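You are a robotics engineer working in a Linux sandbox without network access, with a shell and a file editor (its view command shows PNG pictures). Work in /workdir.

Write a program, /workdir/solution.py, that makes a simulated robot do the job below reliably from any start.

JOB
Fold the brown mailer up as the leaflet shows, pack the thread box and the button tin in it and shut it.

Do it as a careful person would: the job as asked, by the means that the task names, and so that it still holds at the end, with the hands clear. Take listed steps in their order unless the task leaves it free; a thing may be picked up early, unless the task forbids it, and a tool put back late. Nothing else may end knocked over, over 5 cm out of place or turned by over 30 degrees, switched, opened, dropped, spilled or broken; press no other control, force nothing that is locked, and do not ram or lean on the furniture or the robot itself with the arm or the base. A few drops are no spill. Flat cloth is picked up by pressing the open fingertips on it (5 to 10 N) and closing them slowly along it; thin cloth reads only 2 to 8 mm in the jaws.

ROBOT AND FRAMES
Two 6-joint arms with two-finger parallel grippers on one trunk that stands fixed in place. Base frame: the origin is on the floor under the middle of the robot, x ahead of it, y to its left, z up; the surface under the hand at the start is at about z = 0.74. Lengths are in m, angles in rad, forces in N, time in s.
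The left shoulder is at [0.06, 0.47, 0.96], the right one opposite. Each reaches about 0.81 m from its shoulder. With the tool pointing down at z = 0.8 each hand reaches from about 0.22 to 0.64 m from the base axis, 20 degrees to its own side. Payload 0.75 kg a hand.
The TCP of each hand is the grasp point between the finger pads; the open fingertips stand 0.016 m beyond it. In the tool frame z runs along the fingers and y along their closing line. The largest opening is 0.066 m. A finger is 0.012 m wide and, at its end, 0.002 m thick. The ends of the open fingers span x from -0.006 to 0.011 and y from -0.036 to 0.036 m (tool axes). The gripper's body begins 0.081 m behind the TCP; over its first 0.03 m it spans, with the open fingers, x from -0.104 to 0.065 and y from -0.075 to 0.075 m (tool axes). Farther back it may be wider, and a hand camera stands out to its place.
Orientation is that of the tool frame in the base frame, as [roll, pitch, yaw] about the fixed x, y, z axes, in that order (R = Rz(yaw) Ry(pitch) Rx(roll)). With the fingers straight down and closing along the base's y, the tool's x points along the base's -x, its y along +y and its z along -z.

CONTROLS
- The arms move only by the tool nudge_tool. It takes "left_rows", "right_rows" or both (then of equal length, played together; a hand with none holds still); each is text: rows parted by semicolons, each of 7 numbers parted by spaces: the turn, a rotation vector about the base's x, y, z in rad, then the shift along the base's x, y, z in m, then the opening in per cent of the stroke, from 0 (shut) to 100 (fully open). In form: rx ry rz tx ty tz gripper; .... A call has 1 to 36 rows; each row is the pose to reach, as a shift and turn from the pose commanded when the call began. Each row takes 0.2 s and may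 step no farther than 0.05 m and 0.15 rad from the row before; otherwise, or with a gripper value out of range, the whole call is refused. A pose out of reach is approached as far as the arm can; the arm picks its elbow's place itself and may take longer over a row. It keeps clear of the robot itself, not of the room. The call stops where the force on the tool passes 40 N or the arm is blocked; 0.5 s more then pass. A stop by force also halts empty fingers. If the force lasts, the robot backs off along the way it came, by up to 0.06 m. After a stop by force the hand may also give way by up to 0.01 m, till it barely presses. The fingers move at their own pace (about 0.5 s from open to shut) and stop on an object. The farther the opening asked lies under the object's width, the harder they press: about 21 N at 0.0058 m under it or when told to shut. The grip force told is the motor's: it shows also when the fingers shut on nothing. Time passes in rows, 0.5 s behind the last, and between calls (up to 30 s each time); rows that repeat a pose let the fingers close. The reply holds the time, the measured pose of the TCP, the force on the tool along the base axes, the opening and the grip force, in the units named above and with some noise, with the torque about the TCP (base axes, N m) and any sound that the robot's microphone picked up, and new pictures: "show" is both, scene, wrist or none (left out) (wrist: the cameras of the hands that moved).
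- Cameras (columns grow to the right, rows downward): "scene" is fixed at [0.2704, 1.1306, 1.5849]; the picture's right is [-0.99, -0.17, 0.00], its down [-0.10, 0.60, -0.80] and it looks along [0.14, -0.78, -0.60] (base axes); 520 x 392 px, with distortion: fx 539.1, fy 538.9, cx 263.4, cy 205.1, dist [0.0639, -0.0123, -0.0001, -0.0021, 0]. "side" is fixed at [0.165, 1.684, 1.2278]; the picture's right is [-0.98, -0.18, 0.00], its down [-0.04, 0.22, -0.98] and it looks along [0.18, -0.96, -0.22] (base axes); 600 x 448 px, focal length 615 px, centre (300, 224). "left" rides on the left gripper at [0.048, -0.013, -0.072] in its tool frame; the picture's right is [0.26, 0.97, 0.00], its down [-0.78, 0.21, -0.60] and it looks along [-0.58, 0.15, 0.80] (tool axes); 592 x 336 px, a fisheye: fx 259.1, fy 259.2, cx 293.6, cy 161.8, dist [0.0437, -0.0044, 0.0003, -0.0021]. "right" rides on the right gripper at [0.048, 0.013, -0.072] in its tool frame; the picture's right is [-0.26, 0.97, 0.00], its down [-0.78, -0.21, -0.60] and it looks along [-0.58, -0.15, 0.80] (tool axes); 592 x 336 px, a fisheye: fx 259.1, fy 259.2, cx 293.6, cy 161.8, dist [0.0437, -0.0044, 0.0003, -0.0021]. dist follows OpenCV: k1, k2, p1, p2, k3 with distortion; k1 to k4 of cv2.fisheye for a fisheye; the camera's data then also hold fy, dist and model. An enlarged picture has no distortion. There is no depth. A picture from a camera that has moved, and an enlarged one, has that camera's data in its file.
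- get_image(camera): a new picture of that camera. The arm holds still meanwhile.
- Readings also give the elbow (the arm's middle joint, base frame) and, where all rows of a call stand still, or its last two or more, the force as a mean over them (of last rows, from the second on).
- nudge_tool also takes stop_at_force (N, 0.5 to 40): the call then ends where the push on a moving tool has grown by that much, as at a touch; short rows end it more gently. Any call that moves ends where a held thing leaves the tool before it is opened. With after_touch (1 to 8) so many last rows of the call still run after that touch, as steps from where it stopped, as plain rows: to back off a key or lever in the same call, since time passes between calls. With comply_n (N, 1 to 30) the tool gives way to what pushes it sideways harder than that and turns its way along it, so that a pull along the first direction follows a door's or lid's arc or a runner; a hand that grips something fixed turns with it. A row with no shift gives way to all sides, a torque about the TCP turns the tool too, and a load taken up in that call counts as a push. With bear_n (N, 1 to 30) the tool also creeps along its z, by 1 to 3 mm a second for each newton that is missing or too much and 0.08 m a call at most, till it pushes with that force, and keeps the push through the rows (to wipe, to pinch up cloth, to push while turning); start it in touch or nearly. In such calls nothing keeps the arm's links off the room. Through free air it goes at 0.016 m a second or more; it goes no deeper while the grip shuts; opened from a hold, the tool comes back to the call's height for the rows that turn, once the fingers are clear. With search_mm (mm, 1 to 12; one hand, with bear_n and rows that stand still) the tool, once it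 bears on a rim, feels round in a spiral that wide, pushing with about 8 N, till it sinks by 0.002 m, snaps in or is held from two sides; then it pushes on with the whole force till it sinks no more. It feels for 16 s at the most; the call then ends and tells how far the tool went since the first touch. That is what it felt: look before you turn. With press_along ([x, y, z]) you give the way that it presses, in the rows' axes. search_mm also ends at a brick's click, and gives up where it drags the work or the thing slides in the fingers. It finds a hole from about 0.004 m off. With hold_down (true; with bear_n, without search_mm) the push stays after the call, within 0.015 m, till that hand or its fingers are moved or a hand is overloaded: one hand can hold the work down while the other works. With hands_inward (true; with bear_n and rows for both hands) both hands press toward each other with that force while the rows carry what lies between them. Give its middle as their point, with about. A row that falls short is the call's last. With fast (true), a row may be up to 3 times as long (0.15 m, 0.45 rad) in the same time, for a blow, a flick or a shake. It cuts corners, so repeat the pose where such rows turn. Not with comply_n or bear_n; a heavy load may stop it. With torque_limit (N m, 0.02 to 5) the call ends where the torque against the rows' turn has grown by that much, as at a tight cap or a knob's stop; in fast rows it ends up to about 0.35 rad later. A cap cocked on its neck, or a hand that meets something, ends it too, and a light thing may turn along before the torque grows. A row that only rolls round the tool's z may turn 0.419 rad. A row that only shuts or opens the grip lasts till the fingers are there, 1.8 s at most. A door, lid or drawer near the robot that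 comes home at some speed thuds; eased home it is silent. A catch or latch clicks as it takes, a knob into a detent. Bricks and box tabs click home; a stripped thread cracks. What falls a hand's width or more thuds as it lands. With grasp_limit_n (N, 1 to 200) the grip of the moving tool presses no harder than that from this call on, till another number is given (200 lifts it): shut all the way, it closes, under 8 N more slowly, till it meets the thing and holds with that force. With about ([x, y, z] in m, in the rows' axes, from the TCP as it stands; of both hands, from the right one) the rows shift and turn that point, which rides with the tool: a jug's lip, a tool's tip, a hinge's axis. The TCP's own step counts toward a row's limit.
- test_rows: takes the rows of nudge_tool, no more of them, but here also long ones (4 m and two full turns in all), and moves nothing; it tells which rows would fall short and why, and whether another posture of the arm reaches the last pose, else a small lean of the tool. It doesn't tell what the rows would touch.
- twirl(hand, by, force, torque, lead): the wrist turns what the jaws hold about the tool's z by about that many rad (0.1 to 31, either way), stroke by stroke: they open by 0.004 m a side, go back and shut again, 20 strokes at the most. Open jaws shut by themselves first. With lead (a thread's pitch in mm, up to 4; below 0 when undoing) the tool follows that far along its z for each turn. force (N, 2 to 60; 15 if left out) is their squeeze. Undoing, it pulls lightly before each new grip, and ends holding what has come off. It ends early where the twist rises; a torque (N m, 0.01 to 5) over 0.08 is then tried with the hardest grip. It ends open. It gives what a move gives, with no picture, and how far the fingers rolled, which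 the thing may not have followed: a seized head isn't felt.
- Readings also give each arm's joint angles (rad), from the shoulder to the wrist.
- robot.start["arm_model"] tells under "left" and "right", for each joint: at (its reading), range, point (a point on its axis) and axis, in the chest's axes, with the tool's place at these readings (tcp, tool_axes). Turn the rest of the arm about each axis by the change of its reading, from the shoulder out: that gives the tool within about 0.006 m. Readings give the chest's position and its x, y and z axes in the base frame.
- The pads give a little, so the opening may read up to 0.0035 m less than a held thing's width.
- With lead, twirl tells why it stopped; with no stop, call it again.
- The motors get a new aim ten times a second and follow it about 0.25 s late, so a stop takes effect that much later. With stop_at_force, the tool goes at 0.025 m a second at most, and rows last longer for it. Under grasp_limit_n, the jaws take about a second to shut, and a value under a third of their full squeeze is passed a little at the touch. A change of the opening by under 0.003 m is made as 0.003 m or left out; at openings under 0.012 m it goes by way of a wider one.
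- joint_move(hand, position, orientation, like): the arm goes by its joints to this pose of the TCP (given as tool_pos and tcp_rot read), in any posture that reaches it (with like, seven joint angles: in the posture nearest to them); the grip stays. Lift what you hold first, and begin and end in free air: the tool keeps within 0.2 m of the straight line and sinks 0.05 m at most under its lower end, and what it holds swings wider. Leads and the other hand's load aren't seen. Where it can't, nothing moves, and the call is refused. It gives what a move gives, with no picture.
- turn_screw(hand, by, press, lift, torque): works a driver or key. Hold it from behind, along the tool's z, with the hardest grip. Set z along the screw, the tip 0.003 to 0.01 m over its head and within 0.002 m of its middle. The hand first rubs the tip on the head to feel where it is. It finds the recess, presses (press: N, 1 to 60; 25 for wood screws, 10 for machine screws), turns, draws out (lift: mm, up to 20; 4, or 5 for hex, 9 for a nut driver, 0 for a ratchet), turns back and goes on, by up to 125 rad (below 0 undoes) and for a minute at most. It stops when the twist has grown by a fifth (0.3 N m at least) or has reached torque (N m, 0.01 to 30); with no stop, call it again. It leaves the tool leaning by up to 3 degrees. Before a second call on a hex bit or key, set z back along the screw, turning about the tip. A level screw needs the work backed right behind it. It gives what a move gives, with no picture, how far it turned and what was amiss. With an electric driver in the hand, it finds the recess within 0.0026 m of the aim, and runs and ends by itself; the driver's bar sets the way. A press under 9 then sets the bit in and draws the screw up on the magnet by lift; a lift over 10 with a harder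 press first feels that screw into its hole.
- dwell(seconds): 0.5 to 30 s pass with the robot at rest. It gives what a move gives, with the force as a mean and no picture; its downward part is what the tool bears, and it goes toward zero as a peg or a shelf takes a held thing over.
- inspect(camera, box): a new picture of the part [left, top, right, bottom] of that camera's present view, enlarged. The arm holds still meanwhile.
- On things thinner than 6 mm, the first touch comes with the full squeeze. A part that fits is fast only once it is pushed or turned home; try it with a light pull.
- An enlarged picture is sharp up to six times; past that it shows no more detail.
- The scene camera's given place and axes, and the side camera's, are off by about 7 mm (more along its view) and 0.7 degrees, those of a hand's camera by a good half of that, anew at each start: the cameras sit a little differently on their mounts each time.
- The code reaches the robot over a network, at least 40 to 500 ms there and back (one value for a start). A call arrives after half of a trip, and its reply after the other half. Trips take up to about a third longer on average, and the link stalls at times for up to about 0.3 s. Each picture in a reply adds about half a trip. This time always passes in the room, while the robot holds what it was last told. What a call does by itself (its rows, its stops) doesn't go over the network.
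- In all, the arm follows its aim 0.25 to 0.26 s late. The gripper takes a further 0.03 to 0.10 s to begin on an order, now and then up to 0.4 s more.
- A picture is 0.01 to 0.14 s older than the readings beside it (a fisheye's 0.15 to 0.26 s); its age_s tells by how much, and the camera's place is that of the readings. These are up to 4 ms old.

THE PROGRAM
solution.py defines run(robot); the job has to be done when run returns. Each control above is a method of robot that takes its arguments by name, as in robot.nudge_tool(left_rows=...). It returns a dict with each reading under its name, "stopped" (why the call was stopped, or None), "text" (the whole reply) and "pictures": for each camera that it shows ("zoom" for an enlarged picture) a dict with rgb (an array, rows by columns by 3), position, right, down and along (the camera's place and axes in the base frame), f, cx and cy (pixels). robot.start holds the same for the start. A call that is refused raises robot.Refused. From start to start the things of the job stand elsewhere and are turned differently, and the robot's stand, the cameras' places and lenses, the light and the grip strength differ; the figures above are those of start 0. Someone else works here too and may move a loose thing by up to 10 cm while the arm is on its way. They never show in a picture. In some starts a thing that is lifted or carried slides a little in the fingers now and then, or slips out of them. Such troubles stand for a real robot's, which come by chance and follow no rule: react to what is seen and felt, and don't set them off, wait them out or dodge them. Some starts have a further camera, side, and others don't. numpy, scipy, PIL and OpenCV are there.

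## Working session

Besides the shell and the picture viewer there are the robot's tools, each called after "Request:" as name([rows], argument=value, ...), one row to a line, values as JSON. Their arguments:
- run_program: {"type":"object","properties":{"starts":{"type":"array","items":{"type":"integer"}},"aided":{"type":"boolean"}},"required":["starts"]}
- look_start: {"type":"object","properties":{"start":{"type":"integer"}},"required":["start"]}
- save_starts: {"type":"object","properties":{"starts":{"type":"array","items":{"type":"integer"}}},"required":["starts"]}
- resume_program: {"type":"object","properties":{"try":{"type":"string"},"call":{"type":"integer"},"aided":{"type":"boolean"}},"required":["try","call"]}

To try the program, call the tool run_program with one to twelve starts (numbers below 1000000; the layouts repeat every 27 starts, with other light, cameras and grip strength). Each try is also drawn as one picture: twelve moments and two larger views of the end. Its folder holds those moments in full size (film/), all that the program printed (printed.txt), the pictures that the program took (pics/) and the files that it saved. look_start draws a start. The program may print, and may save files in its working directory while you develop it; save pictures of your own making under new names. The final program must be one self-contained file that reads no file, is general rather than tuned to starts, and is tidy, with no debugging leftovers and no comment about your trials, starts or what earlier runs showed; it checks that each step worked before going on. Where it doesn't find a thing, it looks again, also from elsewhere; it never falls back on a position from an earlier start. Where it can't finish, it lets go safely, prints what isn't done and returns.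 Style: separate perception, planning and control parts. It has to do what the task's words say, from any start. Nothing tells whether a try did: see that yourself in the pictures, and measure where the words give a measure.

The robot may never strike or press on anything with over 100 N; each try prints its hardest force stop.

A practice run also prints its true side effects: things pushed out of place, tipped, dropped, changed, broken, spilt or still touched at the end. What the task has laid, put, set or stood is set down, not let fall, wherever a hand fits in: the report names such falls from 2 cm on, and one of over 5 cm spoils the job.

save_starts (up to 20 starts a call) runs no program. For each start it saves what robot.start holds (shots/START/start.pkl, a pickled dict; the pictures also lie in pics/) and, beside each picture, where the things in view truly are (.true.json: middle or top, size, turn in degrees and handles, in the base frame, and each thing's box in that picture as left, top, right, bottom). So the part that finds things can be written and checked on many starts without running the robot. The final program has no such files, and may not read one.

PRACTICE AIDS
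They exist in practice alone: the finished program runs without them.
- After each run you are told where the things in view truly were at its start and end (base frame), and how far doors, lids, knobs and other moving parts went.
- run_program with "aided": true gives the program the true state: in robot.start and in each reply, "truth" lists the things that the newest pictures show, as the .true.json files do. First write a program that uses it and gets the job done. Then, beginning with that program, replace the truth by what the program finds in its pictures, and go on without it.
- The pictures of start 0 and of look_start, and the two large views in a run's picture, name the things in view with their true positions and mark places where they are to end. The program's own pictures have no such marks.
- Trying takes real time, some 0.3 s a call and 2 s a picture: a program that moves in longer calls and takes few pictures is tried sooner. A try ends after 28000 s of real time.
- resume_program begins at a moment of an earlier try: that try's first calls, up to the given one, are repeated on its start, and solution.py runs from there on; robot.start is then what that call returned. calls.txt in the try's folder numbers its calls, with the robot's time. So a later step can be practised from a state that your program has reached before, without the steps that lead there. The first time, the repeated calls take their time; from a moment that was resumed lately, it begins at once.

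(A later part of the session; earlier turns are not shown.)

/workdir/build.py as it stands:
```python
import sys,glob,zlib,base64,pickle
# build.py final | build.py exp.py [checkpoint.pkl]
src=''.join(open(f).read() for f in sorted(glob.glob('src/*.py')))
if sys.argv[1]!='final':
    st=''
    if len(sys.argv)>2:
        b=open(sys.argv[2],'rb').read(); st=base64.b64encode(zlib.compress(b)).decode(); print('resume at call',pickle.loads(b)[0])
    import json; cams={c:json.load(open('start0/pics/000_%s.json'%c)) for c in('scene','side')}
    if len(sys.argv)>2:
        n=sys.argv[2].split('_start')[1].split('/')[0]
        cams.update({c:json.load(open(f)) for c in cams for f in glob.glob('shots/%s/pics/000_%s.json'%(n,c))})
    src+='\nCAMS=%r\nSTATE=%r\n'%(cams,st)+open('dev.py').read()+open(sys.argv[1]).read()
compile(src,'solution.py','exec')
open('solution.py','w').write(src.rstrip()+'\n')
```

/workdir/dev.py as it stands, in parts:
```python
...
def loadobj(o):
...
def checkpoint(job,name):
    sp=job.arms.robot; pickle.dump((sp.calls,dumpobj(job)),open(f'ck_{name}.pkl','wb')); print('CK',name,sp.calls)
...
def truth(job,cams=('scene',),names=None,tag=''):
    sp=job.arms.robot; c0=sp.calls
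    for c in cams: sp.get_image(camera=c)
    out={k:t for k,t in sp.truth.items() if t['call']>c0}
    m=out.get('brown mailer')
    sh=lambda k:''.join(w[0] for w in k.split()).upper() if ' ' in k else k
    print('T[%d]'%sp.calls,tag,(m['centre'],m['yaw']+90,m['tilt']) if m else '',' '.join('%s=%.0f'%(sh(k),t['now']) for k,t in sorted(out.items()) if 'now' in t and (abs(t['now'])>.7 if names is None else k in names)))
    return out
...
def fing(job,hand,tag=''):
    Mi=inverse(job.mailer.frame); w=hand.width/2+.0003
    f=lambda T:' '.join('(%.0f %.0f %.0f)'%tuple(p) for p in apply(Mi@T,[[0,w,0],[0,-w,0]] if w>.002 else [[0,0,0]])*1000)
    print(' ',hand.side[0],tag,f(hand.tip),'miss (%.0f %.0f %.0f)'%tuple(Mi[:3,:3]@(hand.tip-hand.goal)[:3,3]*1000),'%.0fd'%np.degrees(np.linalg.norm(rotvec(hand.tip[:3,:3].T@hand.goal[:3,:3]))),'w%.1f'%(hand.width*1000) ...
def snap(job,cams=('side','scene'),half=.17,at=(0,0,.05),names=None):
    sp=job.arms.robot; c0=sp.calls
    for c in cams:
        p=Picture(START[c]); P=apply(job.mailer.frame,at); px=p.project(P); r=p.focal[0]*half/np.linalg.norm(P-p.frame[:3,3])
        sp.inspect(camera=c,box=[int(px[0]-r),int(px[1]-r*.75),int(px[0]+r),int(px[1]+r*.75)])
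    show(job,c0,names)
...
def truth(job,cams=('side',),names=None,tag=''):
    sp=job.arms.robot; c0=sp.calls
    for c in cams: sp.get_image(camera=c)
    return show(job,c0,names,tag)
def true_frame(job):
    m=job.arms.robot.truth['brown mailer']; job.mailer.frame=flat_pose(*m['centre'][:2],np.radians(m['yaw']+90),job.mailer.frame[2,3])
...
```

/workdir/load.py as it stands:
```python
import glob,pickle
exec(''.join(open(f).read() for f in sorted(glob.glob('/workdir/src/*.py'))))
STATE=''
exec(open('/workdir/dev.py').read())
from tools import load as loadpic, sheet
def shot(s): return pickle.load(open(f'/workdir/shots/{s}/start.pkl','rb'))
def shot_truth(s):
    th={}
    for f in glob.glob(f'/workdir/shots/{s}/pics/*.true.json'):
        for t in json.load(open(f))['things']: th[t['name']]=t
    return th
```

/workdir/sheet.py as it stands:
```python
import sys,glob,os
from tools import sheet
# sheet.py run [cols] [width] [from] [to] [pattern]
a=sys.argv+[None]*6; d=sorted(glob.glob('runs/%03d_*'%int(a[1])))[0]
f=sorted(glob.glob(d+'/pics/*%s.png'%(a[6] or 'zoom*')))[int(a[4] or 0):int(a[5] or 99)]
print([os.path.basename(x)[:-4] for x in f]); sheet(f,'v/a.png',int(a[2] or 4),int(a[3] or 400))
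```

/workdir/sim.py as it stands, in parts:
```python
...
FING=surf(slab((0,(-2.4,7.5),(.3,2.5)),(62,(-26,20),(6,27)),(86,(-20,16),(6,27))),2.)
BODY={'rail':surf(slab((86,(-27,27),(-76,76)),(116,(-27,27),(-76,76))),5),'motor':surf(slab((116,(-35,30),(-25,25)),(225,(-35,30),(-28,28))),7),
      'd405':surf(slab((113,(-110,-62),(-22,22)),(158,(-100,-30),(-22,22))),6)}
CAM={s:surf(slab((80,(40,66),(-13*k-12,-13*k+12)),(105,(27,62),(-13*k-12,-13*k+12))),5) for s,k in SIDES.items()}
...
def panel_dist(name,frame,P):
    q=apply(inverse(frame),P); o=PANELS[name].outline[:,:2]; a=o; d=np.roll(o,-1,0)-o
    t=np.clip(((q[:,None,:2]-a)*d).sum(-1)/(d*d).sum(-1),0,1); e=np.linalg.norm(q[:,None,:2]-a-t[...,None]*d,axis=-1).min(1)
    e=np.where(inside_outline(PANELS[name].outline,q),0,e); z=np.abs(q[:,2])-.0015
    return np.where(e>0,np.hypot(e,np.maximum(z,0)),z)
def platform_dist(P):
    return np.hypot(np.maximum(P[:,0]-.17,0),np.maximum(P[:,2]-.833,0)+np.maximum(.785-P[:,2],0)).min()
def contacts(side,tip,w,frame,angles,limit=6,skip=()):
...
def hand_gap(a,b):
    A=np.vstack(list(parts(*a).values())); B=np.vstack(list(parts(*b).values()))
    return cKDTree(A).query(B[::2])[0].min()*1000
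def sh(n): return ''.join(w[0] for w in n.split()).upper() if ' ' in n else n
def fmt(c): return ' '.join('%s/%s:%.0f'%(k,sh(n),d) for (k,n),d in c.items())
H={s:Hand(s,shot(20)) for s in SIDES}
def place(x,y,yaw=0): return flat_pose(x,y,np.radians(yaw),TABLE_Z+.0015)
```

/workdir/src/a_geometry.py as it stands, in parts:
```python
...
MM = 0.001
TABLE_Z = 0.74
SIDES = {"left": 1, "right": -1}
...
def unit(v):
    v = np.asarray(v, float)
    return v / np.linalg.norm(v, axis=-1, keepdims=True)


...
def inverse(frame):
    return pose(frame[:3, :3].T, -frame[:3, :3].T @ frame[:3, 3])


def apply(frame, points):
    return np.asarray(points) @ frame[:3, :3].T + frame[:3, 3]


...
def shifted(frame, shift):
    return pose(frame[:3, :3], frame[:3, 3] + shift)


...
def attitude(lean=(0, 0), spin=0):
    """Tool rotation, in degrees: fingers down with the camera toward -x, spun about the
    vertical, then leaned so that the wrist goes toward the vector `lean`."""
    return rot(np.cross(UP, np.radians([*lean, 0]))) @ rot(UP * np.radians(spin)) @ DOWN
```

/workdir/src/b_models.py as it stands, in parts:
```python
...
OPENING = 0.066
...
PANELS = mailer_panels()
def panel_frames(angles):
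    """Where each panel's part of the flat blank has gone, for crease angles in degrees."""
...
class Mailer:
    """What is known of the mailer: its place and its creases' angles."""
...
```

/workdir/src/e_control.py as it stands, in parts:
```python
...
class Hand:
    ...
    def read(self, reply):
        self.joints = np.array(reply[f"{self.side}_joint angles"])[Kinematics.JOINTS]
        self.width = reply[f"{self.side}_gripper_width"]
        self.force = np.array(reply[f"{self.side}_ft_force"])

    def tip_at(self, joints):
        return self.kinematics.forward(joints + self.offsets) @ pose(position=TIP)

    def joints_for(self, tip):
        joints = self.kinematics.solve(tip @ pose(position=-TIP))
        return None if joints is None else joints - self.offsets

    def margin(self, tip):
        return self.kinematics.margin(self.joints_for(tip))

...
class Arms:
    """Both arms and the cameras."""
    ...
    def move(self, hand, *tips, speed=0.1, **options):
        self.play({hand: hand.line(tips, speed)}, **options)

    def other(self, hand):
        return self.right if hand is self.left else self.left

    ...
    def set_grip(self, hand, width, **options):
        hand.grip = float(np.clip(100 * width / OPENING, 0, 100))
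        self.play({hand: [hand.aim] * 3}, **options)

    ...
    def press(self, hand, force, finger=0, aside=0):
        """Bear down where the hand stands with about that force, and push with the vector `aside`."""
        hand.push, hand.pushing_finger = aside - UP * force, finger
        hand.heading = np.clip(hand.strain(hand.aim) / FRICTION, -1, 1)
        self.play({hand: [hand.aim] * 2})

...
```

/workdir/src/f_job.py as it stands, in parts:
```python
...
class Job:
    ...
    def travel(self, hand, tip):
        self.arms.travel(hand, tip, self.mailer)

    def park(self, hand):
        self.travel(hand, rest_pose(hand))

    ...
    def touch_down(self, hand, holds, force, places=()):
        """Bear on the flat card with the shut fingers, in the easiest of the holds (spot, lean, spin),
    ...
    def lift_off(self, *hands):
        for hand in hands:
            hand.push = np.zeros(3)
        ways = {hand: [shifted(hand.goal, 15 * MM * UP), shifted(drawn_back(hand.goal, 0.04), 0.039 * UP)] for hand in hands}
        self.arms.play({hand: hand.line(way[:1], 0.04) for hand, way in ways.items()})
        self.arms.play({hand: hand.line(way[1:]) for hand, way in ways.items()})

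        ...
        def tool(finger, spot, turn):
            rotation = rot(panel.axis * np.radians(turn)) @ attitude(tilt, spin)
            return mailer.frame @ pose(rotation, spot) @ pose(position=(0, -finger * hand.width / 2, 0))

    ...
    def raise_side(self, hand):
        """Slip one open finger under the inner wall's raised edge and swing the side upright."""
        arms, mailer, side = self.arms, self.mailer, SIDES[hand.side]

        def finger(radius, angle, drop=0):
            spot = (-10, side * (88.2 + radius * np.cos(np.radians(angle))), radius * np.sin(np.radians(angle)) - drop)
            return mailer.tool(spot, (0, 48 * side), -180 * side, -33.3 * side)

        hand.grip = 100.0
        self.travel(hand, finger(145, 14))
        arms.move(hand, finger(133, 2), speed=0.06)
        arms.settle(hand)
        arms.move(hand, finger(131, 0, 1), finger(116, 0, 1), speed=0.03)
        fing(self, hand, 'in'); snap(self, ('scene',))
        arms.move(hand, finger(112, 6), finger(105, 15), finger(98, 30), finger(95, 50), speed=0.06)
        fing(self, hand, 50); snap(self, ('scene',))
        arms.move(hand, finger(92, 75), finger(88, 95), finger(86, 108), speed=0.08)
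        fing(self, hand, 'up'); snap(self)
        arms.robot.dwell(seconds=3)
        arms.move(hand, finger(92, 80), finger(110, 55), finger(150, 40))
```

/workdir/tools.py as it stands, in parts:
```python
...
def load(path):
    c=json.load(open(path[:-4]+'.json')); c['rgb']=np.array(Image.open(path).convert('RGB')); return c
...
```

```bash
cd /workdir
cat > att.py <<'E'
from sim import *
import itertools
FS=FING[::3]
BP={s:np.vstack([CAM[s][::3]]+[v[::3] for v in BODY.values()])*MM for s in SIDES}
def fingers(w,act):
    a,b=(FS+[0,w/2,0])*MM,(FS+[0,w/2,0])*[1,-1,1]*MM
    return (np.vstack([a,b]),np.zeros((0,3))) if act==0 else ((a,b) if act>0 else (b,a))
def clear(side,T,w,ang,allowed,act=0,frame=None,goods=False):
    """T in mailer frame. returns (clearance mm, who)"""
    F=panel_frames(ang); fa,fo=fingers(w,act); B=apply(T,np.vstack([BP[side],fo])); FA=apply(T,fa); best=(99,'')
    for n in PANELS:
        P=B if (n in allowed or n=='floor') else np.vstack([B,FA])
        q=apply(inverse(F[n]),P); P=P[np.abs(q[:,2])<best[0]*MM+.002]
        if len(P): best=min(best,(panel_dist(n,F[n],P).min()*1000,sh(n)))
    best=min(best,(B[:,2].min()*1000+1.5,'table'))
    W=apply(frame,B); best=min(best,(platform_dist(W)*1000-5,'plat'))
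    if goods:
        k=W[:,1]<-.045
        if k.any(): best=min(best,((W[k,2].min()-TABLE_Z)*1000-30,'goods'))
    return best
def search(side,steps,frames,lus,lvs,spins,top=12,goods=False,minm=.1):
    """steps: (point mm, finger mm, width mm, angles, allowed)"""
    res=[]; h=H[side]; Z=Mailer(np.eye(4))
    for lu,lv,sp in itertools.product(lus,lvs,spins):
        Ts=[Z.tool(p,(lu,lv),sp,f(sp) if callable(f) else f) for p,f,w,a,al in steps]
        qs=[[h.joints_for(fr@T) for T in Ts] for fr in frames]
        mg=min(h.kinematics.margin(q) for r in qs for q in r)
        if mg<minm: continue
        swing=max(np.abs(np.diff(r,axis=0)).max() for r in qs) if len(Ts)>1 else 0
        if swing>2: continue
        cl=(99,'',0)
        for k,(T,(p,f,w,a,al)) in enumerate(zip(Ts,steps)):
            f=f(sp) if callable(f) else f
            cl=min(cl,(*clear(side,T,w,a,al,int(np.sign(f)),frames[0],goods),k))
            if cl[0]<-1: break
        res.append((min(cl[0],15)+min(mg,.3)*30,cl[0],lu,lv,sp,mg,np.degrees(swing),cl[1:]))
    for r in sorted(res,reverse=True)[:top]: print('  cl %.0f lean (%d,%d) spin %d margin %.2f swing %.0f %s'%r[1:])
EARS={s+' '+e+' ear':93 for s in SIDES for e in('front','back')}
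E
cat > e2.py <<'E'
from att import *
ang={'front':66,'back':66,'left wing':20,**EARS}
pol=lambda r,a,u=-10:(u,-(88.2+r*np.cos(np.radians(a))),r*np.sin(np.radians(a)))
al=('right inner','right top','right outer')
f=lambda sp:-33.3*np.sign(attitude(spin=sp)[1,1])
st=[(pol(133,3),f,66,{**ang,'right inner':15},al),(pol(105,15),f,66,{**ang,'right inner':18,'right outer':8},al),(pol(95,50),f,66,{**ang,'right inner':20,'right top':8,'right outer':40},al),(pol(92,75),f,66,{**ang,'right inner':22,'right top':15,'right outer':60},al),(pol(88,100),f,66,{**ang,'right inner':25,'right top':20,'right outer':85},al)]
search('right',st,[place(.355,.215)],range(-30,31,6),range(-54,-20,4),[-30,-15,0,15,30,150,165,180,195,210],goods=True)
for p in st: T=Mailer(place(.355,.215)).tool(p[0],(0,-48),180,33.3); print(np.degrees(H['right'].joints_for(T)).round(0))
E
python e2.py
```

```text
  cl 18 lean (0,-38) spin 30 margin 0.27 swing 18 ('goods', 0)
  cl 17 lean (-6,-38) spin -15 margin 0.26 swing 20 ('goods', 0)
  cl 16 lean (-6,-38) spin 150 margin 0.26 swing 20 ('goods', 0)
  cl 18 lean (-6,-38) spin 0 margin 0.25 swing 20 ('goods', 0)
  cl 18 lean (0,-38) spin 15 margin 0.24 swing 17 ('goods', 0)
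  cl 24 lean (-6,-34) spin 30 margin 0.24 swing 17 ('goods', 0)
  cl 23 lean (-6,-34) spin 15 margin 0.24 swing 18 ('goods', 0)
  cl 17 lean (-6,-38) spin 15 margin 0.24 swing 21 ('goods', 0)
  cl 14 lean (-6,-38) spin -30 margin 0.25 swing 20 ('goods', 0)
  cl 14 lean (0,-42) spin 0 margin 0.27 swing 20 ('goods', 0)
  cl 17 lean (-6,-38) spin 30 margin 0.22 swing 23 ('goods', 0)
  cl 18 lean (-30,-26) spin 15 margin 0.22 swing 19 ('RI', 0)
[ 49.  40. 100.  91.  29. 149.]
[ 52.  41.  94.  81.  28. 162.]
[  55.   40.   84.   63.   29. -176.]
[  57.   44.   73.   52.   31. -161.]
[  59.   51.   60.   43.   34. -150.]
```

```bash
cd /workdir
python - <<'E'
s=open('src/f_job.py').read()
s=s.replace("return mailer.tool(spot, (0, 48 * side), -180 * side, -33.3 * side)","return mailer.tool(spot, (0, 42 * side), 0, 33.3 * side)")
s+='''
    def roll_side(self, hand):
        """Push a raised side over its ears, straddle it and squeeze its two walls together."""
        arms, mailer, side = self.arms, self.mailer, SIDES[hand.side]

        def finger(v, z, lean=0, width=0):
            return mailer.tool((-10, side * v, z), (0, lean * side), -180 * side, side * width / 2)

        hand.grip = 0.0
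        self.travel(hand, finger(175, 95, 25))
        arms.move(hand, finger(100, 90, 25), finger(72, 86, 25), speed=0.07)
        fing(self, hand, 'a'); snap(self, ('scene',))
        arms.move(hand, finger(52, 77, 22), finger(43, 62, 18), speed=0.05)
        fing(self, hand, 'b'); snap(self, ('scene',))
        self.lift_off(arms.other(hand))
        self.park(arms.other(hand))
        truth(self)
        checkpoint(self, 'half')
        for v, z, width in ((43, 62, 20), (43, 62, 40), (43, 62, 58)):
            hand.grip = width / 0.66
            arms.move(hand, finger(v, z, 0, width))
        fing(self, hand, 'c'); snap(self, ('scene',))
        for v, z, width in ((43, 48, 58), (45, 42, 47), (49, 30, 42), (58, 24, 33), (69, 21, 22)):
            hand.grip = width / 0.66
            arms.move(hand, finger(v, z, 0, width), speed=0.05)
            fing(self, hand, width); truth(self, ('scene',))
        hand.grip = 0.0
        arms.move(hand, finger(80, 20, 0, 10), speed=0.02, grasp_limit_n=15)
        fing(self, hand, 'sq'); snap(self, ('scene',))
        arms.set_grip(hand, 0.03)
        fing(self, hand, 'open'); snap(self, ('scene',))
        arms.move(hand, finger(80, 90, 0, 10))
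'''
open('src/f_job.py','w').write(s)
E
cat > exp.py <<'E'
def experiment(job):
    A=job.arms; L,R=A.left,A.right; M=job.mailer
    job.touch_down(L,[((-10,35),(0,15),-180)],12); truth(job); true_frame(job)
    job.raise_side(R); snap(job); M.angles.update({'right outer':50,'right top':10,'right inner':15})
    job.park(R)
    d=np.array([.355,.10,M.frame[2,3]])-M.frame[:3,3]
    L.push+=4.5*unit(d); A.move(L,shifted(L.goal,d),speed=.05); A.press(L,12); truth(job); true_frame(job)
    checkpoint(job,'rup')
    job.roll_side(R); snap(job)
    checkpoint(job,'rside')
E
python build.py exp.py runs/045_start20/ck_rcomp.pkl
```

```text
resume at call 251
```

Request:
resume_program(try="045_start20", call=251, aided=true)

```text
start 20: the program ran to its end; ended at 469 s after 0 calls; force stops 0; side effects: none; picture: runs/046_start20/film.png
truly, at the start (base frame, m): brown mailer middle [0.335, 0.095, 0.741], turned -80.0 degrees; thread box middle [0.421, -0.202, 0.753], turned 24.0 degrees; brown mailer inside top [0.339, 0.095, 0.743], turned -80.0 degrees; button tin middle [0.461, -0.277, 0.752], turned 38.0 degrees; brown mailer back wall middle [0.415, 0.109, 0.741], turned to -0.0 degrees (shut 90.0, open 0.0); brown mailer front wall middle [0.256, 0.08, 0.741], turned to -0.0 degrees (shut 90.0, open 0.0); brown mailer left outer wall middle [0.314, 0.211, 0.741], turned to -0.0 degrees (shut 90.0, open 0.0); brown mailer right outer wall middle [0.356, -0.022, 0.741], turned to -0.0 degrees (shut 90.0, open 0.0); brown mailer left back ear middle [0.394, 0.214, 0.741], turned to 0.0 degrees (shut 90.0, open 0.0); brown mailer left front ear middle [0.238, 0.186, 0.741], turned to -0.0 degrees (shut 90.0, open 0.0); brown mailer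 right back ear middle [0.432, 0.003, 0.741], turned to 0.0 degrees (shut 90.0, open 0.0); brown mailer right front ear middle [0.276, -0.025, 0.741], turned to -0.0 degrees (shut 90.0, open 0.0); brown mailer left wall top middle [0.308, 0.243, 0.741], turned to -0.0 degrees (shut 90.0, open 0.0); brown mailer right wall top middle [0.362, -0.054, 0.741], turned to -0.0 degrees (shut 90.0, open 0.0); brown mailer lid middle [0.493, 0.123, 0.741], turned to -0.0 degrees (shut 90.0, open 0.0); brown mailer left inner wall middle [0.303, 0.275, 0.741], turned to -0.0 degrees (shut 90.0, open 0.0)
truly, at the end (base frame, m): brown mailer middle [0.363, 0.225, 0.742], turned -94.0 degrees; thread box middle [0.421, -0.202, 0.753], turned 24.0 degrees; brown mailer inside top [0.367, 0.225, 0.743], turned -94.0 degrees; button tin middle [0.461, -0.277, 0.752], turned 38.0 degrees; brown mailer right inner wall middle [0.351, 0.043, 0.743], turned to 3.9 degrees (shut 90.0, open 0.0); brown mailer right wall top middle [0.353, 0.074, 0.742], turned to -0.7 degrees (shut 90.0, open 0.0); brown mailer right outer wall middle [0.355, 0.107, 0.742], turned to 0.0 degrees (shut 90.0, open 0.0); brown mailer right front ear middle [0.316, 0.147, 0.776], turned to 99.5 degrees (shut 90.0, open 0.0); brown mailer right back ear middle [0.398, 0.141, 0.776], turned to 99.3 degrees (shut 90.0, open 0.0); brown mailer right lid wing middle [0.446, 0.12, 0.844], turned to 0.5 degrees (shut 90.0, open 0.0); brown mailer front wall middle [0.301, 0.229, 0.768], turned to 66.8 degrees (shut 90.0, open 0.0); brown mailer back wall middle [0.425, 0.221, 0.769], turned to 69.7 degrees (shut 90.0, open 0.0); brown mailer lid middle [0.453, 0.219, 0.844], turned to -0.1 degrees (shut 90.0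, open 0.0); brown mailer tuck flap middle [0.479, 0.217, 0.915], turned to 0.1 degrees (shut 90.0, open 0.0); brown mailer left front ear middle [0.327, 0.31, 0.776], turned to 96.0 degrees (shut 90.0, open 0.0); brown mailer left back ear middle [0.409, 0.305, 0.776], turned to 95.3 degrees (shut 90.0, open 0.0)
truly, parts that move: brown mailer back wall turns from 90 (shut) to 0 (open) degrees: -0 at the start, -0 to 69.7 on the way, 69.7 at the end; brown mailer front wall turns from 90 (shut) to 0 (open) degrees: -0 at the start, -0 to 66.8 on the way, 66.8 at the end; brown mailer left outer wall turns from 90 (shut) to 0 (open) degrees: -0 at the start, -0 to -0 on the way, 0 at the end; brown mailer right outer wall turns from 90 (shut) to 0 (open) degrees: -0 at the start, -0.1 to -0 on the way, 0 at the end; brown mailer left back ear turns from 90 (shut) to 0 (open) degrees: 0 at the start, 0 to 95.4 on the way, 95.3 at the end; brown mailer left front ear turns from 90 (shut) to 0 (open) degrees: -0 at the start, -0 to 96.2 on the way, 96 at the end; brown mailer right back ear turns from 90 (shut) to 0 (open) degrees: 0 at the start, 0 to 99.5 on the way, 99.3 at the end; brown mailer right front ear turns from 90 (shut) to 0 (open) degrees: -0 at the start, -0 to 99.7 on the way, 99.5 at the end
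FAILURE a place is out of the hand's reach
CK end 251
```

```bash
cd /workdir; cat > dry.py <<'E'
# dry.py exp.py ck.pkl [x y yaw]: kinematic dry run; prints tight joint margins and close approaches
from sim import *
import sys
exec(open(sys.argv[1]).read())
calls,o=pickle.load(open(sys.argv[2],'rb')); job=loadobj(o); A=job.arms
if len(sys.argv)>3: job.mailer.frame=place(*map(float,sys.argv[3:6]))
import inspect as I
class Fake:
    calls=0; Refused=Exception; truth={}
    def rep(s):
        r={'stopped':None,'text':''}
        for k,h in A.hands.items():
            r[k+'_joint angles']=np.insert(h.aim,2,0); r[k+'_gripper_width']=h.grip*OPENING/100; r[k+'_ft_force']=[0,0,0]
        return r
    def __getattr__(s,n): return lambda **kw: s.rep()
A.robot=Fake()
def nop(*a,**k): pass
snap=truth=true_frame=fing=checkpoint=nop
play0=Arms.play; T=[0]
def play(self,paths,**kw):
    where=[f for f in I.stack()[1:] if f.function not in('move','travel','set_grip','press','settle','park')][0]
    for h,p in paths.items():
        o=self.other(h); m=min(h.kinematics.margin(q) for q in p); T[0]+=.2*len(p)+.8
        sub=p[::max(1,len(p)//6)]+p[-1:]
        g=min(hand_gap((h.side,h.tip_at(q),h.grip*.66),(o.side,o.goal,o.grip*.66)) for q in sub)
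        c={}
        for q in sub:
            for k,d in contacts(h.side,h.tip_at(q),h.grip*.66,job.mailer.frame,job.mailer.angles,4).items():
                if k[0][0]!='f' or '-f' in sys.argv: c[k]=min(d,c.get(k,99))
        if m<.15 or g<15 or c: print(where.function,where.lineno,h.side,'margin %.2f gap %.0f'%(m,g),fmt(c))
    play0(self,paths,**kw)
Arms.play=play
try: experiment(job); print('done %.0f s'%T[0])
except Failure as e:
    import traceback; print('FAILURE',e,[(f.name,f.lineno) for f in traceback.extract_tb(e.__traceback__)][1:])
E
sed -i 's/((-10,35),(0,15),-180)/((-10,35),(0,12),-150)/' exp.py; python dry.py exp.py runs/045_start20/ck_rcomp.pkl
```

```text
  r in (-10 -155 44) (-10 -204 -1) miss (0 0 0) 0d w66.0 F(0 0 0) Traceback (most recent call last):
  File "/workdir/dry.py", line 33, in <module>
    try: experiment(job); print('done %.0f s'%T[0])
         ~~~~~~~~~~^^^^^
  File "<string>", line 4, in experiment
  File "<string>", line 986, in raise_side
  File "<string>", line 60, in snap
KeyError: 'scene'
```

```bash
cd /workdir; python - <<'E'
s=open('dry.py').read()
s=s.replace("snap=truth=true_frame=fing=checkpoint=nop\n","snap=truth=true_frame=fing=checkpoint=nop\nimport load\nfor n in 'snap truth true_frame fing checkpoint'.split(): setattr(load,n,nop)\n")
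open('dry.py','w').write(s)
E
python dry.py exp.py runs/045_start20/ck_rcomp.pkl
```

```text
raise_side 989 right margin 0.16 gap 2 
raise_side 992 right margin 0.25 gap 9 
experiment 7 left margin 0.45 gap 384 rail/RI:-1
experiment 7 left margin 0.53 gap 384 rail/RI:-1
FAILURE the right hand cannot reach [0.3 0.2 0.8] [('experiment', 9), ('roll_side', 1003), ('move', 749), ('line', 697)]
```

```bash
cd /workdir; sed -i 's/((-10,35),(0,12),-150)/((-10,38),(0,12),-150)/; s/A.press(L,12); truth/M.frame=shifted(M.frame,d); A.press(L,12); truth/' exp.py; sed -i 's/finger(92, 75), finger(88, 95), finger(86, 108), speed/finger(92, 75), finger(88, 96), speed/' src/f_job.py; python dry.py exp.py runs/045_start20/ck_rcomp.pkl -f
```

```text
Traceback (most recent call last):
  File "/workdir/dry.py", line 6, in <module>
    if len(sys.argv)>3: job.mailer.frame=place(*map(float,sys.argv[3:6]))
                                         ~~~~~^^^^^^^^^^^^^^^^^^^^^^^^^^^
ValueError: could not convert string to float: '-f'
```

```bash
cd /workdir; sed -i 's/if len(sys.argv)>3: job/if len(sys.argv)>5: job/' dry.py; python dry.py exp.py runs/045_start20/ck_rcomp.pkl -f
```

```text
touch_down 857 left margin 0.44 gap 497 f-/floor:1 f+/floor:1
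touch_down 858 left margin 0.44 gap 499 f+/floor:1 f-/floor:1
raise_side 985 right margin 0.29 gap 144 f-/RI:2
raise_side 987 right margin 0.30 gap 77 f-/RI:-1
raise_side 989 right margin 0.26 gap 13 
experiment 7 left margin 0.45 gap 386 f+/floor:1 f-/floor:1 f+/RFE:-0 f+/RO:-1 f-/RO:-0 f-/RFE:-1 rail/RI:-1
experiment 7 left margin 0.53 gap 386 f+/floor:1 f-/floor:1
roll_side 1003 right margin 0.49 gap 49 f-/RI:-0 f+/RI:-1
lift_off 864 left margin 0.55 gap 12 
lift_off 865 left margin 0.60 gap 1 
roll_side 1008 left margin 0.75 gap 0 
roll_side 1017 right margin 0.23 gap 208 rail/RI:1
roll_side 1017 right margin 0.25 gap 215 rail/RI:1
roll_side 1020 right margin 0.26 gap 217 f+/RFE:-1 f-/RFE:-1 rail/RI:-1
roll_side 1022 right margin 0.27 gap 220 f+/RO:0 rail/RI:0
done 60 s
```

```bash
cd /workdir; python - <<'E'
s=open('src/f_job.py').read()
s=s.replace('''        self.lift_off(arms.other(hand))
        self.park(arms.other(hand))
''','''        holder = arms.other(hand)
        holder.push = np.zeros(3)
        arms.move(holder, *(mailer.tool((-15, -side * v, z), (0, -side * lean), 130 * side)
                            for v, z, lean in ((38, 20, 15), (50, 45, 28), (80, 75, 30), (130, 95, 30))))
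        self.park(holder)
''')
s=s.replace("finger(52, 77, 22), finger(43, 62, 18)","finger(52, 77, 25), finger(43, 62, 25)")
open('src/f_job.py','w').write(s)
E
sed -i 's/((-10,38),(0,12),-150)/((-15,38),(0,12),-130)/' exp.py; python dry.py exp.py runs/045_start20/ck_rcomp.pkl;  python build.py exp.py runs/045_start20/ck_rcomp.pkl
```

```text
experiment 7 left margin 0.44 gap 369 rail/RI:2
roll_side 1005 right margin 0.47 gap 13 rail/RI:0
roll_side 1009 left margin 0.48 gap 15 
roll_side 1020 right margin 0.23 gap 208 rail/RI:1
roll_side 1020 right margin 0.25 gap 215 rail/RI:1
roll_side 1023 right margin 0.26 gap 217 rail/RI:-1
roll_side 1025 right margin 0.27 gap 220 rail/RI:0
done 61 s
resume at call 251
```

Request:
resume_program(try="045_start20", call=251, aided=true)

```text
start 20: the program ran to its end; ended at 544 s after 43 calls; force stops 0; side effects: parcel right side is still touched; parcel right inner is still touched; picture: runs/047_start20/film.png
truly, at the start (base frame, m): brown mailer middle [0.335, 0.095, 0.741], turned -80.0 degrees; thread box middle [0.421, -0.202, 0.753], turned 24.0 degrees; brown mailer inside top [0.339, 0.095, 0.743], turned -80.0 degrees; button tin middle [0.461, -0.277, 0.752], turned 38.0 degrees; brown mailer back wall middle [0.415, 0.109, 0.741], turned to -0.0 degrees (shut 90.0, open 0.0); brown mailer front wall middle [0.256, 0.08, 0.741], turned to -0.0 degrees (shut 90.0, open 0.0); brown mailer left outer wall middle [0.314, 0.211, 0.741], turned to -0.0 degrees (shut 90.0, open 0.0); brown mailer right outer wall middle [0.356, -0.022, 0.741], turned to -0.0 degrees (shut 90.0, open 0.0); brown mailer left back ear middle [0.394, 0.214, 0.741], turned to 0.0 degrees (shut 90.0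, open 0.0); brown mailer left front ear middle [0.238, 0.186, 0.741], turned to -0.0 degrees (shut 90.0, open 0.0); brown mailer right back ear middle [0.432, 0.003, 0.741], turned to 0.0 degrees (shut 90.0, open 0.0); brown mailer right front ear middle [0.276, -0.025, 0.741], turned to -0.0 degrees (shut 90.0, open 0.0); brown mailer left wall top middle [0.308, 0.243, 0.741], turned to -0.0 degrees (shut 90.0, open 0.0); brown mailer right wall top middle [0.362, -0.054, 0.741], turned to -0.0 degrees (shut 90.0, open 0.0); brown mailer lid middle [0.493, 0.123, 0.741], turned to -0.0 degrees (shut 90.0, open 0.0); brown mailer left inner wall middle [0.303, 0.275, 0.741], turned to -0.0 degrees (shut 90.0, open 0.0)
truly, at the end (base frame, m): brown mailer middle [0.359, 0.099, 0.741], turned -89.0 degrees; thread box middle [0.421, -0.202, 0.753], turned 24.0 degrees; brown mailer inside top [0.363, 0.099, 0.743], turned -89.0 degrees; button tin middle [0.461, -0.277, 0.752], turned 38.0 degrees; brown mailer right wall top middle [0.36, 0.016, 0.802], turned to 57.3 degrees (shut 90.0, open 0.0); brown mailer right inner wall middle [0.36, 0.037, 0.782], turned to 80.5 degrees (shut 90.0, open 0.0); brown mailer right outer wall middle [0.36, 0.012, 0.771], turned to 91.9 degrees (shut 90.0, open 0.0); brown mailer right front ear middle [0.318, 0.017, 0.776], turned to 97.8 degrees (shut 90.0, open 0.0); brown mailer right back ear middle [0.402, 0.018, 0.776], turned to 97.4 degrees (shut 90.0, open 0.0); brown mailer front wall middle [0.296, 0.098, 0.768], turned to 67.1 degrees (shut 90.0, open 0.0); brown mailer back wall middle [0.422, 0.1, 0.769], turned to 66.2 degrees (shut 90.0, open 0.0); brown mailer right lid wing middle [0.456, 0.002, 0.841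], turned to 0.5 degrees (shut 90.0, open 0.0); brown mailer lid middle [0.454, 0.101, 0.841], turned to -0.3 degrees (shut 90.0, open 0.0); brown mailer left front ear middle [0.315, 0.185, 0.776], turned to 84.5 degrees (shut 90.0, open 0.0); brown mailer left back ear middle [0.4, 0.183, 0.776], turned to 95.0 degrees (shut 90.0, open 0.0); brown mailer tuck flap middle [0.485, 0.101, 0.91], turned to 0.0 degrees (shut 90.0, open 0.0)
truly, parts that move: brown mailer back wall turns from 90 (shut) to 0 (open) degrees: -0 at the start, -0 to 71.7 on the way, 66.2 at the end; brown mailer front wall turns from 90 (shut) to 0 (open) degrees: -0 at the start, -0 to 67.9 on the way, 67.1 at the end; brown mailer left outer wall turns from 90 (shut) to 0 (open) degrees: -0 at the start, -0 to -0 on the way, 0 at the end; brown mailer right outer wall turns from 90 (shut) to 0 (open) degrees: -0 at the start, -0 to 104.7 on the way, 91.9 at the end; brown mailer left back ear turns from 90 (shut) to 0 (open) degrees: 0 at the start, 0 to 95.3 on the way, 95 at the end; brown mailer left front ear turns from 90 (shut) to 0 (open) degrees: -0 at the start, -0 to 96 on the way, 84.5 at the end; brown mailer right back ear turns from 90 (shut) to 0 (open) degrees: 0 at the start, 0 to 148.1 on the way, 97.4 at the end; brown mailer right front ear turns from 90 (shut) to 0 (open) degrees: -0 at the start, -0 to 140.6 on the way, 97.8 at the end
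T[258]  (363 226 741 y-4 t0) BW=70 FW=67 LBE=95 LFE=87 LLW=20 RBE=99 RFE=100
  r in (-4 -156 43) (-5 -206 -1) miss (6 -2 -0) 1d w65.8 F(-4 -7 5) T[262]  (363 226 741 y-4 t0) BW=70 FW=67 LBE=95 LFE=87 RBE=99 RFE=100 RIW=6
  r 50 (-10 -102 113) (-10 -152 69) miss (0 -3 -4) 1d w66.0 F(-6 -12 2) T[264]  (363 226 741 y-4 t0) BW=70 FW=67 LBE=95 LFE=87 RBE=99 RFE=100 RIW=13 ROW=42 RWT=8
  r up (-9 -31 130) (-9 -82 86) miss (1 -2 -2) 1d w66.0 F(-8 -16 2) T[267]  (363 226 741 y-4 t0) BW=70 FW=67 LBE=95 LFE=87 RBE=99 RFE=100 RIW=10 ROW=93 RWT=5
T[271]  (363 226 741 y-4 t0) BW=70 FW=67 LBE=95 LFE=87 RBE=99 RFE=100 RIW=7 ROW=51
T[275]  (358 99 741 y0 t0) BW=72 FW=68 LBE=95 LFE=87 LLW=20 RBE=99 RFE=99 ROW=47
CK rup 275
  r a (-8 -76 84) miss (2 -4 -2) 0d w0.0 F(-6 -11 2) T[278]  (358 100 741 y0 t0) BW=72 FW=68 LBE=95 LFE=87 RBE=109 RFE=105 RIW=10 ROW=96 RWT=7
  r b (-7 -45 64) miss (3 -2 2) 1d w0.0 F(-5 -10 5) T[280]  (358 100 741 y0 t0) BW=69 FW=67 LBE=95 LFE=87 RBE=147 RFE=141 RIW=17 ROW=105 RWT=52
T[283]  (357 102 741 y1 t0) BW=66 FW=66 LBE=95 LFE=84 RBE=138 RFE=138 RIW=15 ROW=105 RWT=52
CK half 283
  r c (-9 -103 60) (-9 -45 60) miss (1 -2 -2) 1d w58.2 F(11 19 -1) T[287]  (356 93 741 y1 t0) BW=66 FW=66 LBE=95 LFE=84 RBE=102 RFE=102 RIW=16 ROW=91 RWT=74
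  r 58 (-9 -102 50) (-10 -43 50) miss (0 -0 2) 1d w58.3 F(1 4 5) T[289]  (356 93 741 y1 t0) BW=66 FW=67 LBE=95 LFE=84 RBE=105 RFE=106 RIW=33 ROW=93 RWT=71
  r 47 (-7 -95 46) (-7 -46 46) miss (3 -2 4) 0d w47.9 F(-8 -15 4) T[291]  (358 93 741 y1 t0) BW=66 FW=67 LBE=95 LFE=84 RBE=111 RFE=111 RIW=37 ROW=96 RWT=68
  r 42 (-6 -91 42) (-6 -47 42) miss (4 1 12) 1d w42.8 F(2 2 17) T[293]  (358 94 741 y1 t0) BW=67 FW=68 LBE=95 LFE=84 RBE=113 RFE=114 RIW=57 ROW=98 RWT=56
FAILURE a move fell short: stopped in row 1 (right hand): the held thing left the tool; the commanded pose is now the measured one
CK end 294
```

```bash
cd /workdir; python sheet.py 47 3 520 2 9; ls runs/047_start20/film | tail -3
```

```text
['319_zoom', '321_zoom', '322_zoom', '326_zoom', '327_zoom', '335_zoom', '337_zoom']
09_542s.png
10_542s.png
11_544s.png
```

View /workdir/v/a.png

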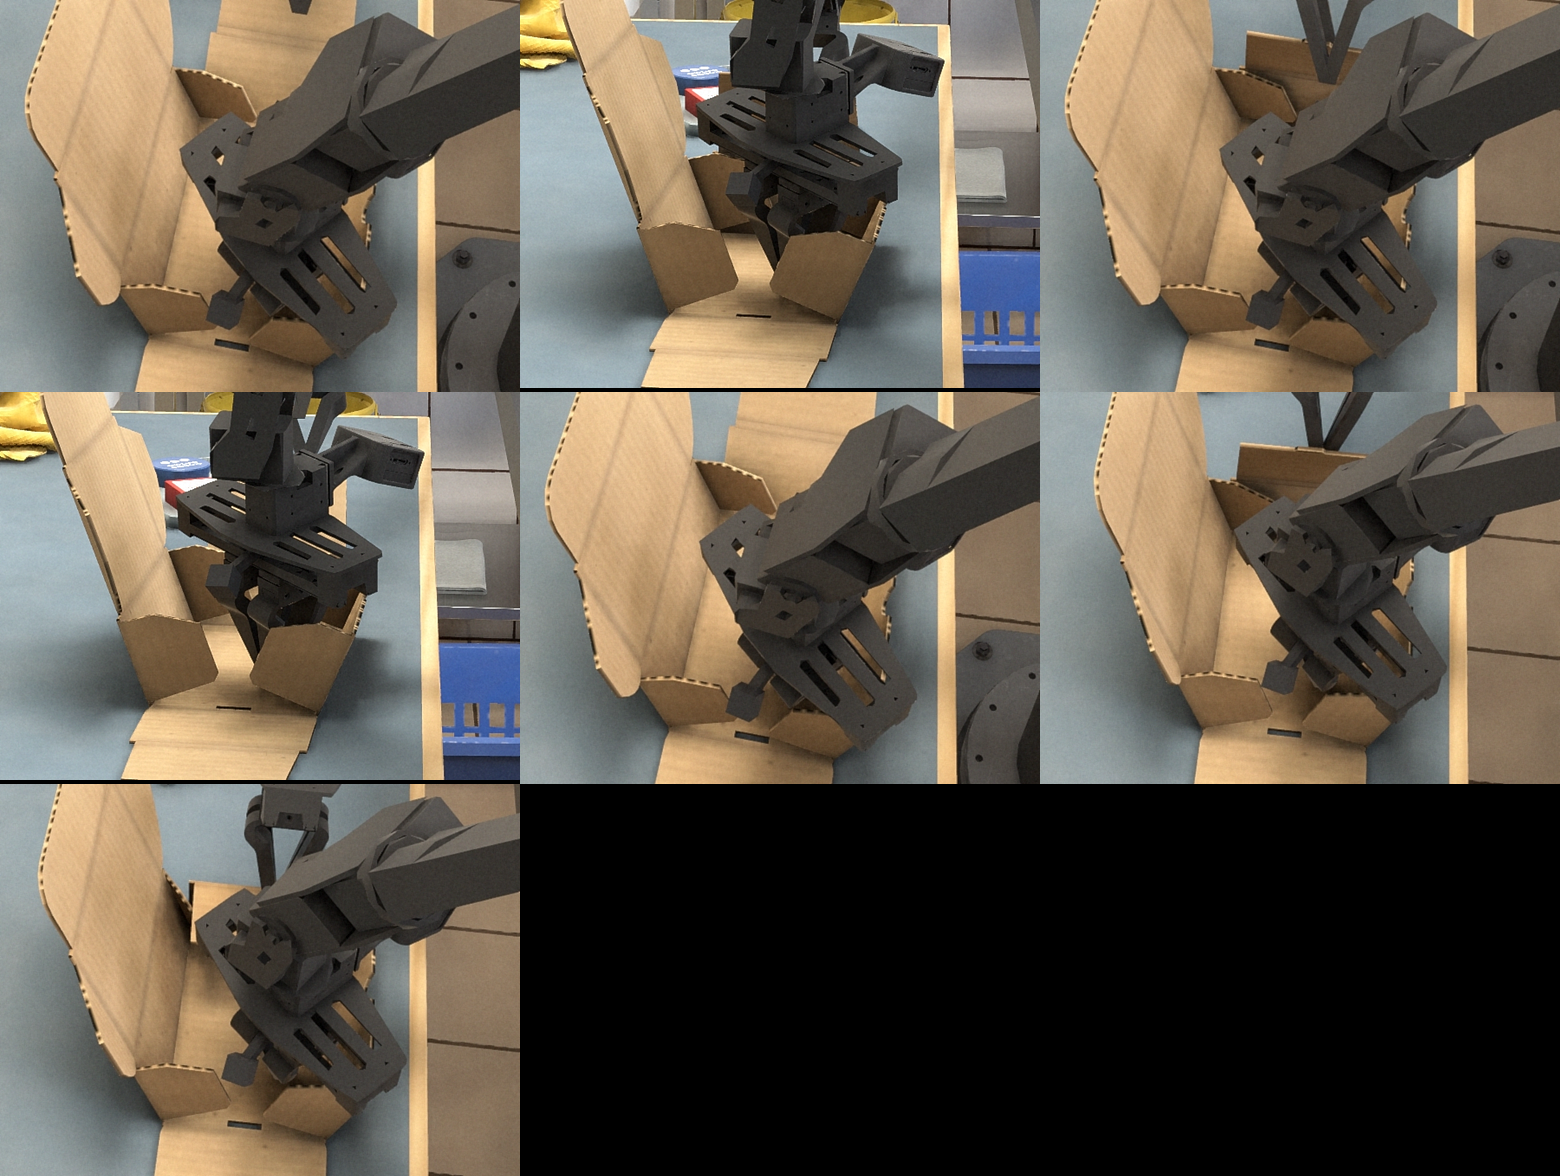

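```bash
cd /workdir
python - <<'E'
s=open('src/f_job.py').read()
s+='''
    def erect_walls(self):
        """Folding the ears leans the front and the back wall outward: nudge them upright again."""
        arms, hand, mailer = self.arms, self.arms.left, self.mailer
        hand.grip = 0.0
        front = [mailer.tool((u, 50, z), (0, 10), -90) for u, z in ((-95, 85), (-95, 42), (-56, 44), (-80, 44), (-80, 85))]
        self.travel(hand, front[0])
        arms.move(hand, *front[1:3], speed=0.07)
        truth(self)
        arms.move(hand, *front[3:])
        back = [mailer.tool(spot, (15, 42), 0) for spot in ((25, 150, 135), (25, 110, 112), (88, 110, 108), (80, 160, 135),
                                                            (125, 140, 120), (115, 60, 76), (53, 60, 78), (90, 60, 78), (90, 140, 130))]
        self.travel(hand, back[0])
        arms.move(hand, *back[1:3])
        truth(self)
        arms.move(hand, *back[3:6])
        arms.move(hand, back[6], speed=0.06)
        truth(self)
        arms.move(hand, *back[7:])
        mailer.angles.update({"front": 82, "back": 82, "left wing": 5})
'''
open('src/f_job.py','w').write(s)
E
cat > exp.py <<'E'
def experiment(job):
    A=job.arms; L,R=A.left,A.right; M=job.mailer
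    job.park(L)
    job.touch_down(R,[((-10,-120),(0,-42),88)],13); truth(job); true_frame(job)
    job.erect_walls(); snap(job,('side',)); true_frame(job)
    checkpoint(job,'erect')
    job.lift_off(R); job.park(R)
    job.touch_down(L,[((-15,38),(0,12),-130)],12); truth(job); true_frame(job)
    job.raise_side(R); truth(job); M.angles.update({'right outer':50,'right top':5,'right inner':10})
    job.park(R)
    d=np.array([.355,.10,M.frame[2,3]])-M.frame[:3,3]
    L.push+=4.5*unit(d); A.move(L,shifted(L.goal,d),speed=.05); M.frame=shifted(M.frame,d); A.press(L,12); truth(job); true_frame(job)
    checkpoint(job,'rup')
    job.roll_side(R); snap(job)
    checkpoint(job,'rside')
E
sed -i "s/fing(self, hand, 'in'); snap(self, ('scene',))/fing(self, hand, 'in'); truth(self)/; s/fing(self, hand, 50); snap(self, ('scene',))/pass/; s/fing(self, hand, 'up'); snap(self)$/fing(self, hand, 'up'); truth(self)/; s/fing(self, hand, 'a'); snap(self, ('scene',))/fing(self, hand, 'a'); truth(self)/; s/fing(self, hand, 'b'); snap(self, ('scene',))/fing(self, hand, 'b'); truth(self)/; s/fing(self, hand, width); truth(self, ('scene',))/fing(self, hand, width); snap(self, ('side',), .11)/" src/f_job.py
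python dry.py exp.py runs/045_start20/ck_rcomp.pkl;  python build.py exp.py runs/045_start20/ck_rcomp.pkl
```

```text
erect_walls 1043 left margin 0.49 gap 205 rail/tuck:-1
erect_walls 1044 left margin 0.52 gap 183 rail/tuck:-1 rail/LW:-0
erect_walls 1046 left margin 0.56 gap 188 rail/tuck:-1 rail/LW:3
experiment 12 left margin 0.44 gap 369 rail/lid:4 rail/RW:3
roll_side 1005 right margin 0.47 gap 13 
roll_side 1009 left margin 0.48 gap 15 
roll_side 1020 right margin 0.25 gap 215 rail/RI:2
roll_side 1023 right margin 0.26 gap 217 rail/RI:0
roll_side 1025 right margin 0.27 gap 220 rail/RI:1
done 106 s
resume at call 251
```

```bash
cd /workdir; python - <<'E'
s=open('src/f_job.py').read()
a=s.index("        back = [mailer.tool(spot, (15, 42)"); b=s.index("        mailer.angles.update({\"front\": 82")
s=s[:a]+'''        back = [mailer.tool(spot, (lean, 42), 0) for *spot, lean in (
            (25, 150, 135, -10), (25, 112, 112, -10), (86, 112, 108, 0), (80, 160, 135, 5),
            (130, 150, 110, 20), (115, 60, 76, 24), (53, 60, 78, 20), (90, 60, 78, 20), (90, 150, 130, 20))]
        self.travel(hand, back[0])
        arms.move(hand, *back[1:3])
        truth(self)
        arms.move(hand, *back[3:6])
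        arms.move(hand, back[6], speed=0.06)
        truth(self)
        arms.move(hand, *back[7:])
'''+s[b:]
open('src/f_job.py','w').write(s)
E
python dry.py exp.py runs/045_start20/ck_rcomp.pkl;  python build.py exp.py runs/045_start20/ck_rcomp.pkl
```

```text
erect_walls 1044 left margin 0.39 gap 213 rail/tuck:1
erect_walls 1045 left margin 0.43 gap 185 rail/tuck:-1 rail/LW:-1
erect_walls 1047 left margin 0.51 gap 191 rail/tuck:-1 rail/LW:3
experiment 12 left margin 0.44 gap 369 rail/lid:4 rail/RW:3
roll_side 1005 right margin 0.47 gap 13 
roll_side 1009 left margin 0.48 gap 15 
roll_side 1020 right margin 0.25 gap 215 rail/RI:2
roll_side 1023 right margin 0.26 gap 217 rail/RI:0
roll_side 1025 right margin 0.27 gap 220 rail/RI:1
done 107 s
resume at call 251
```

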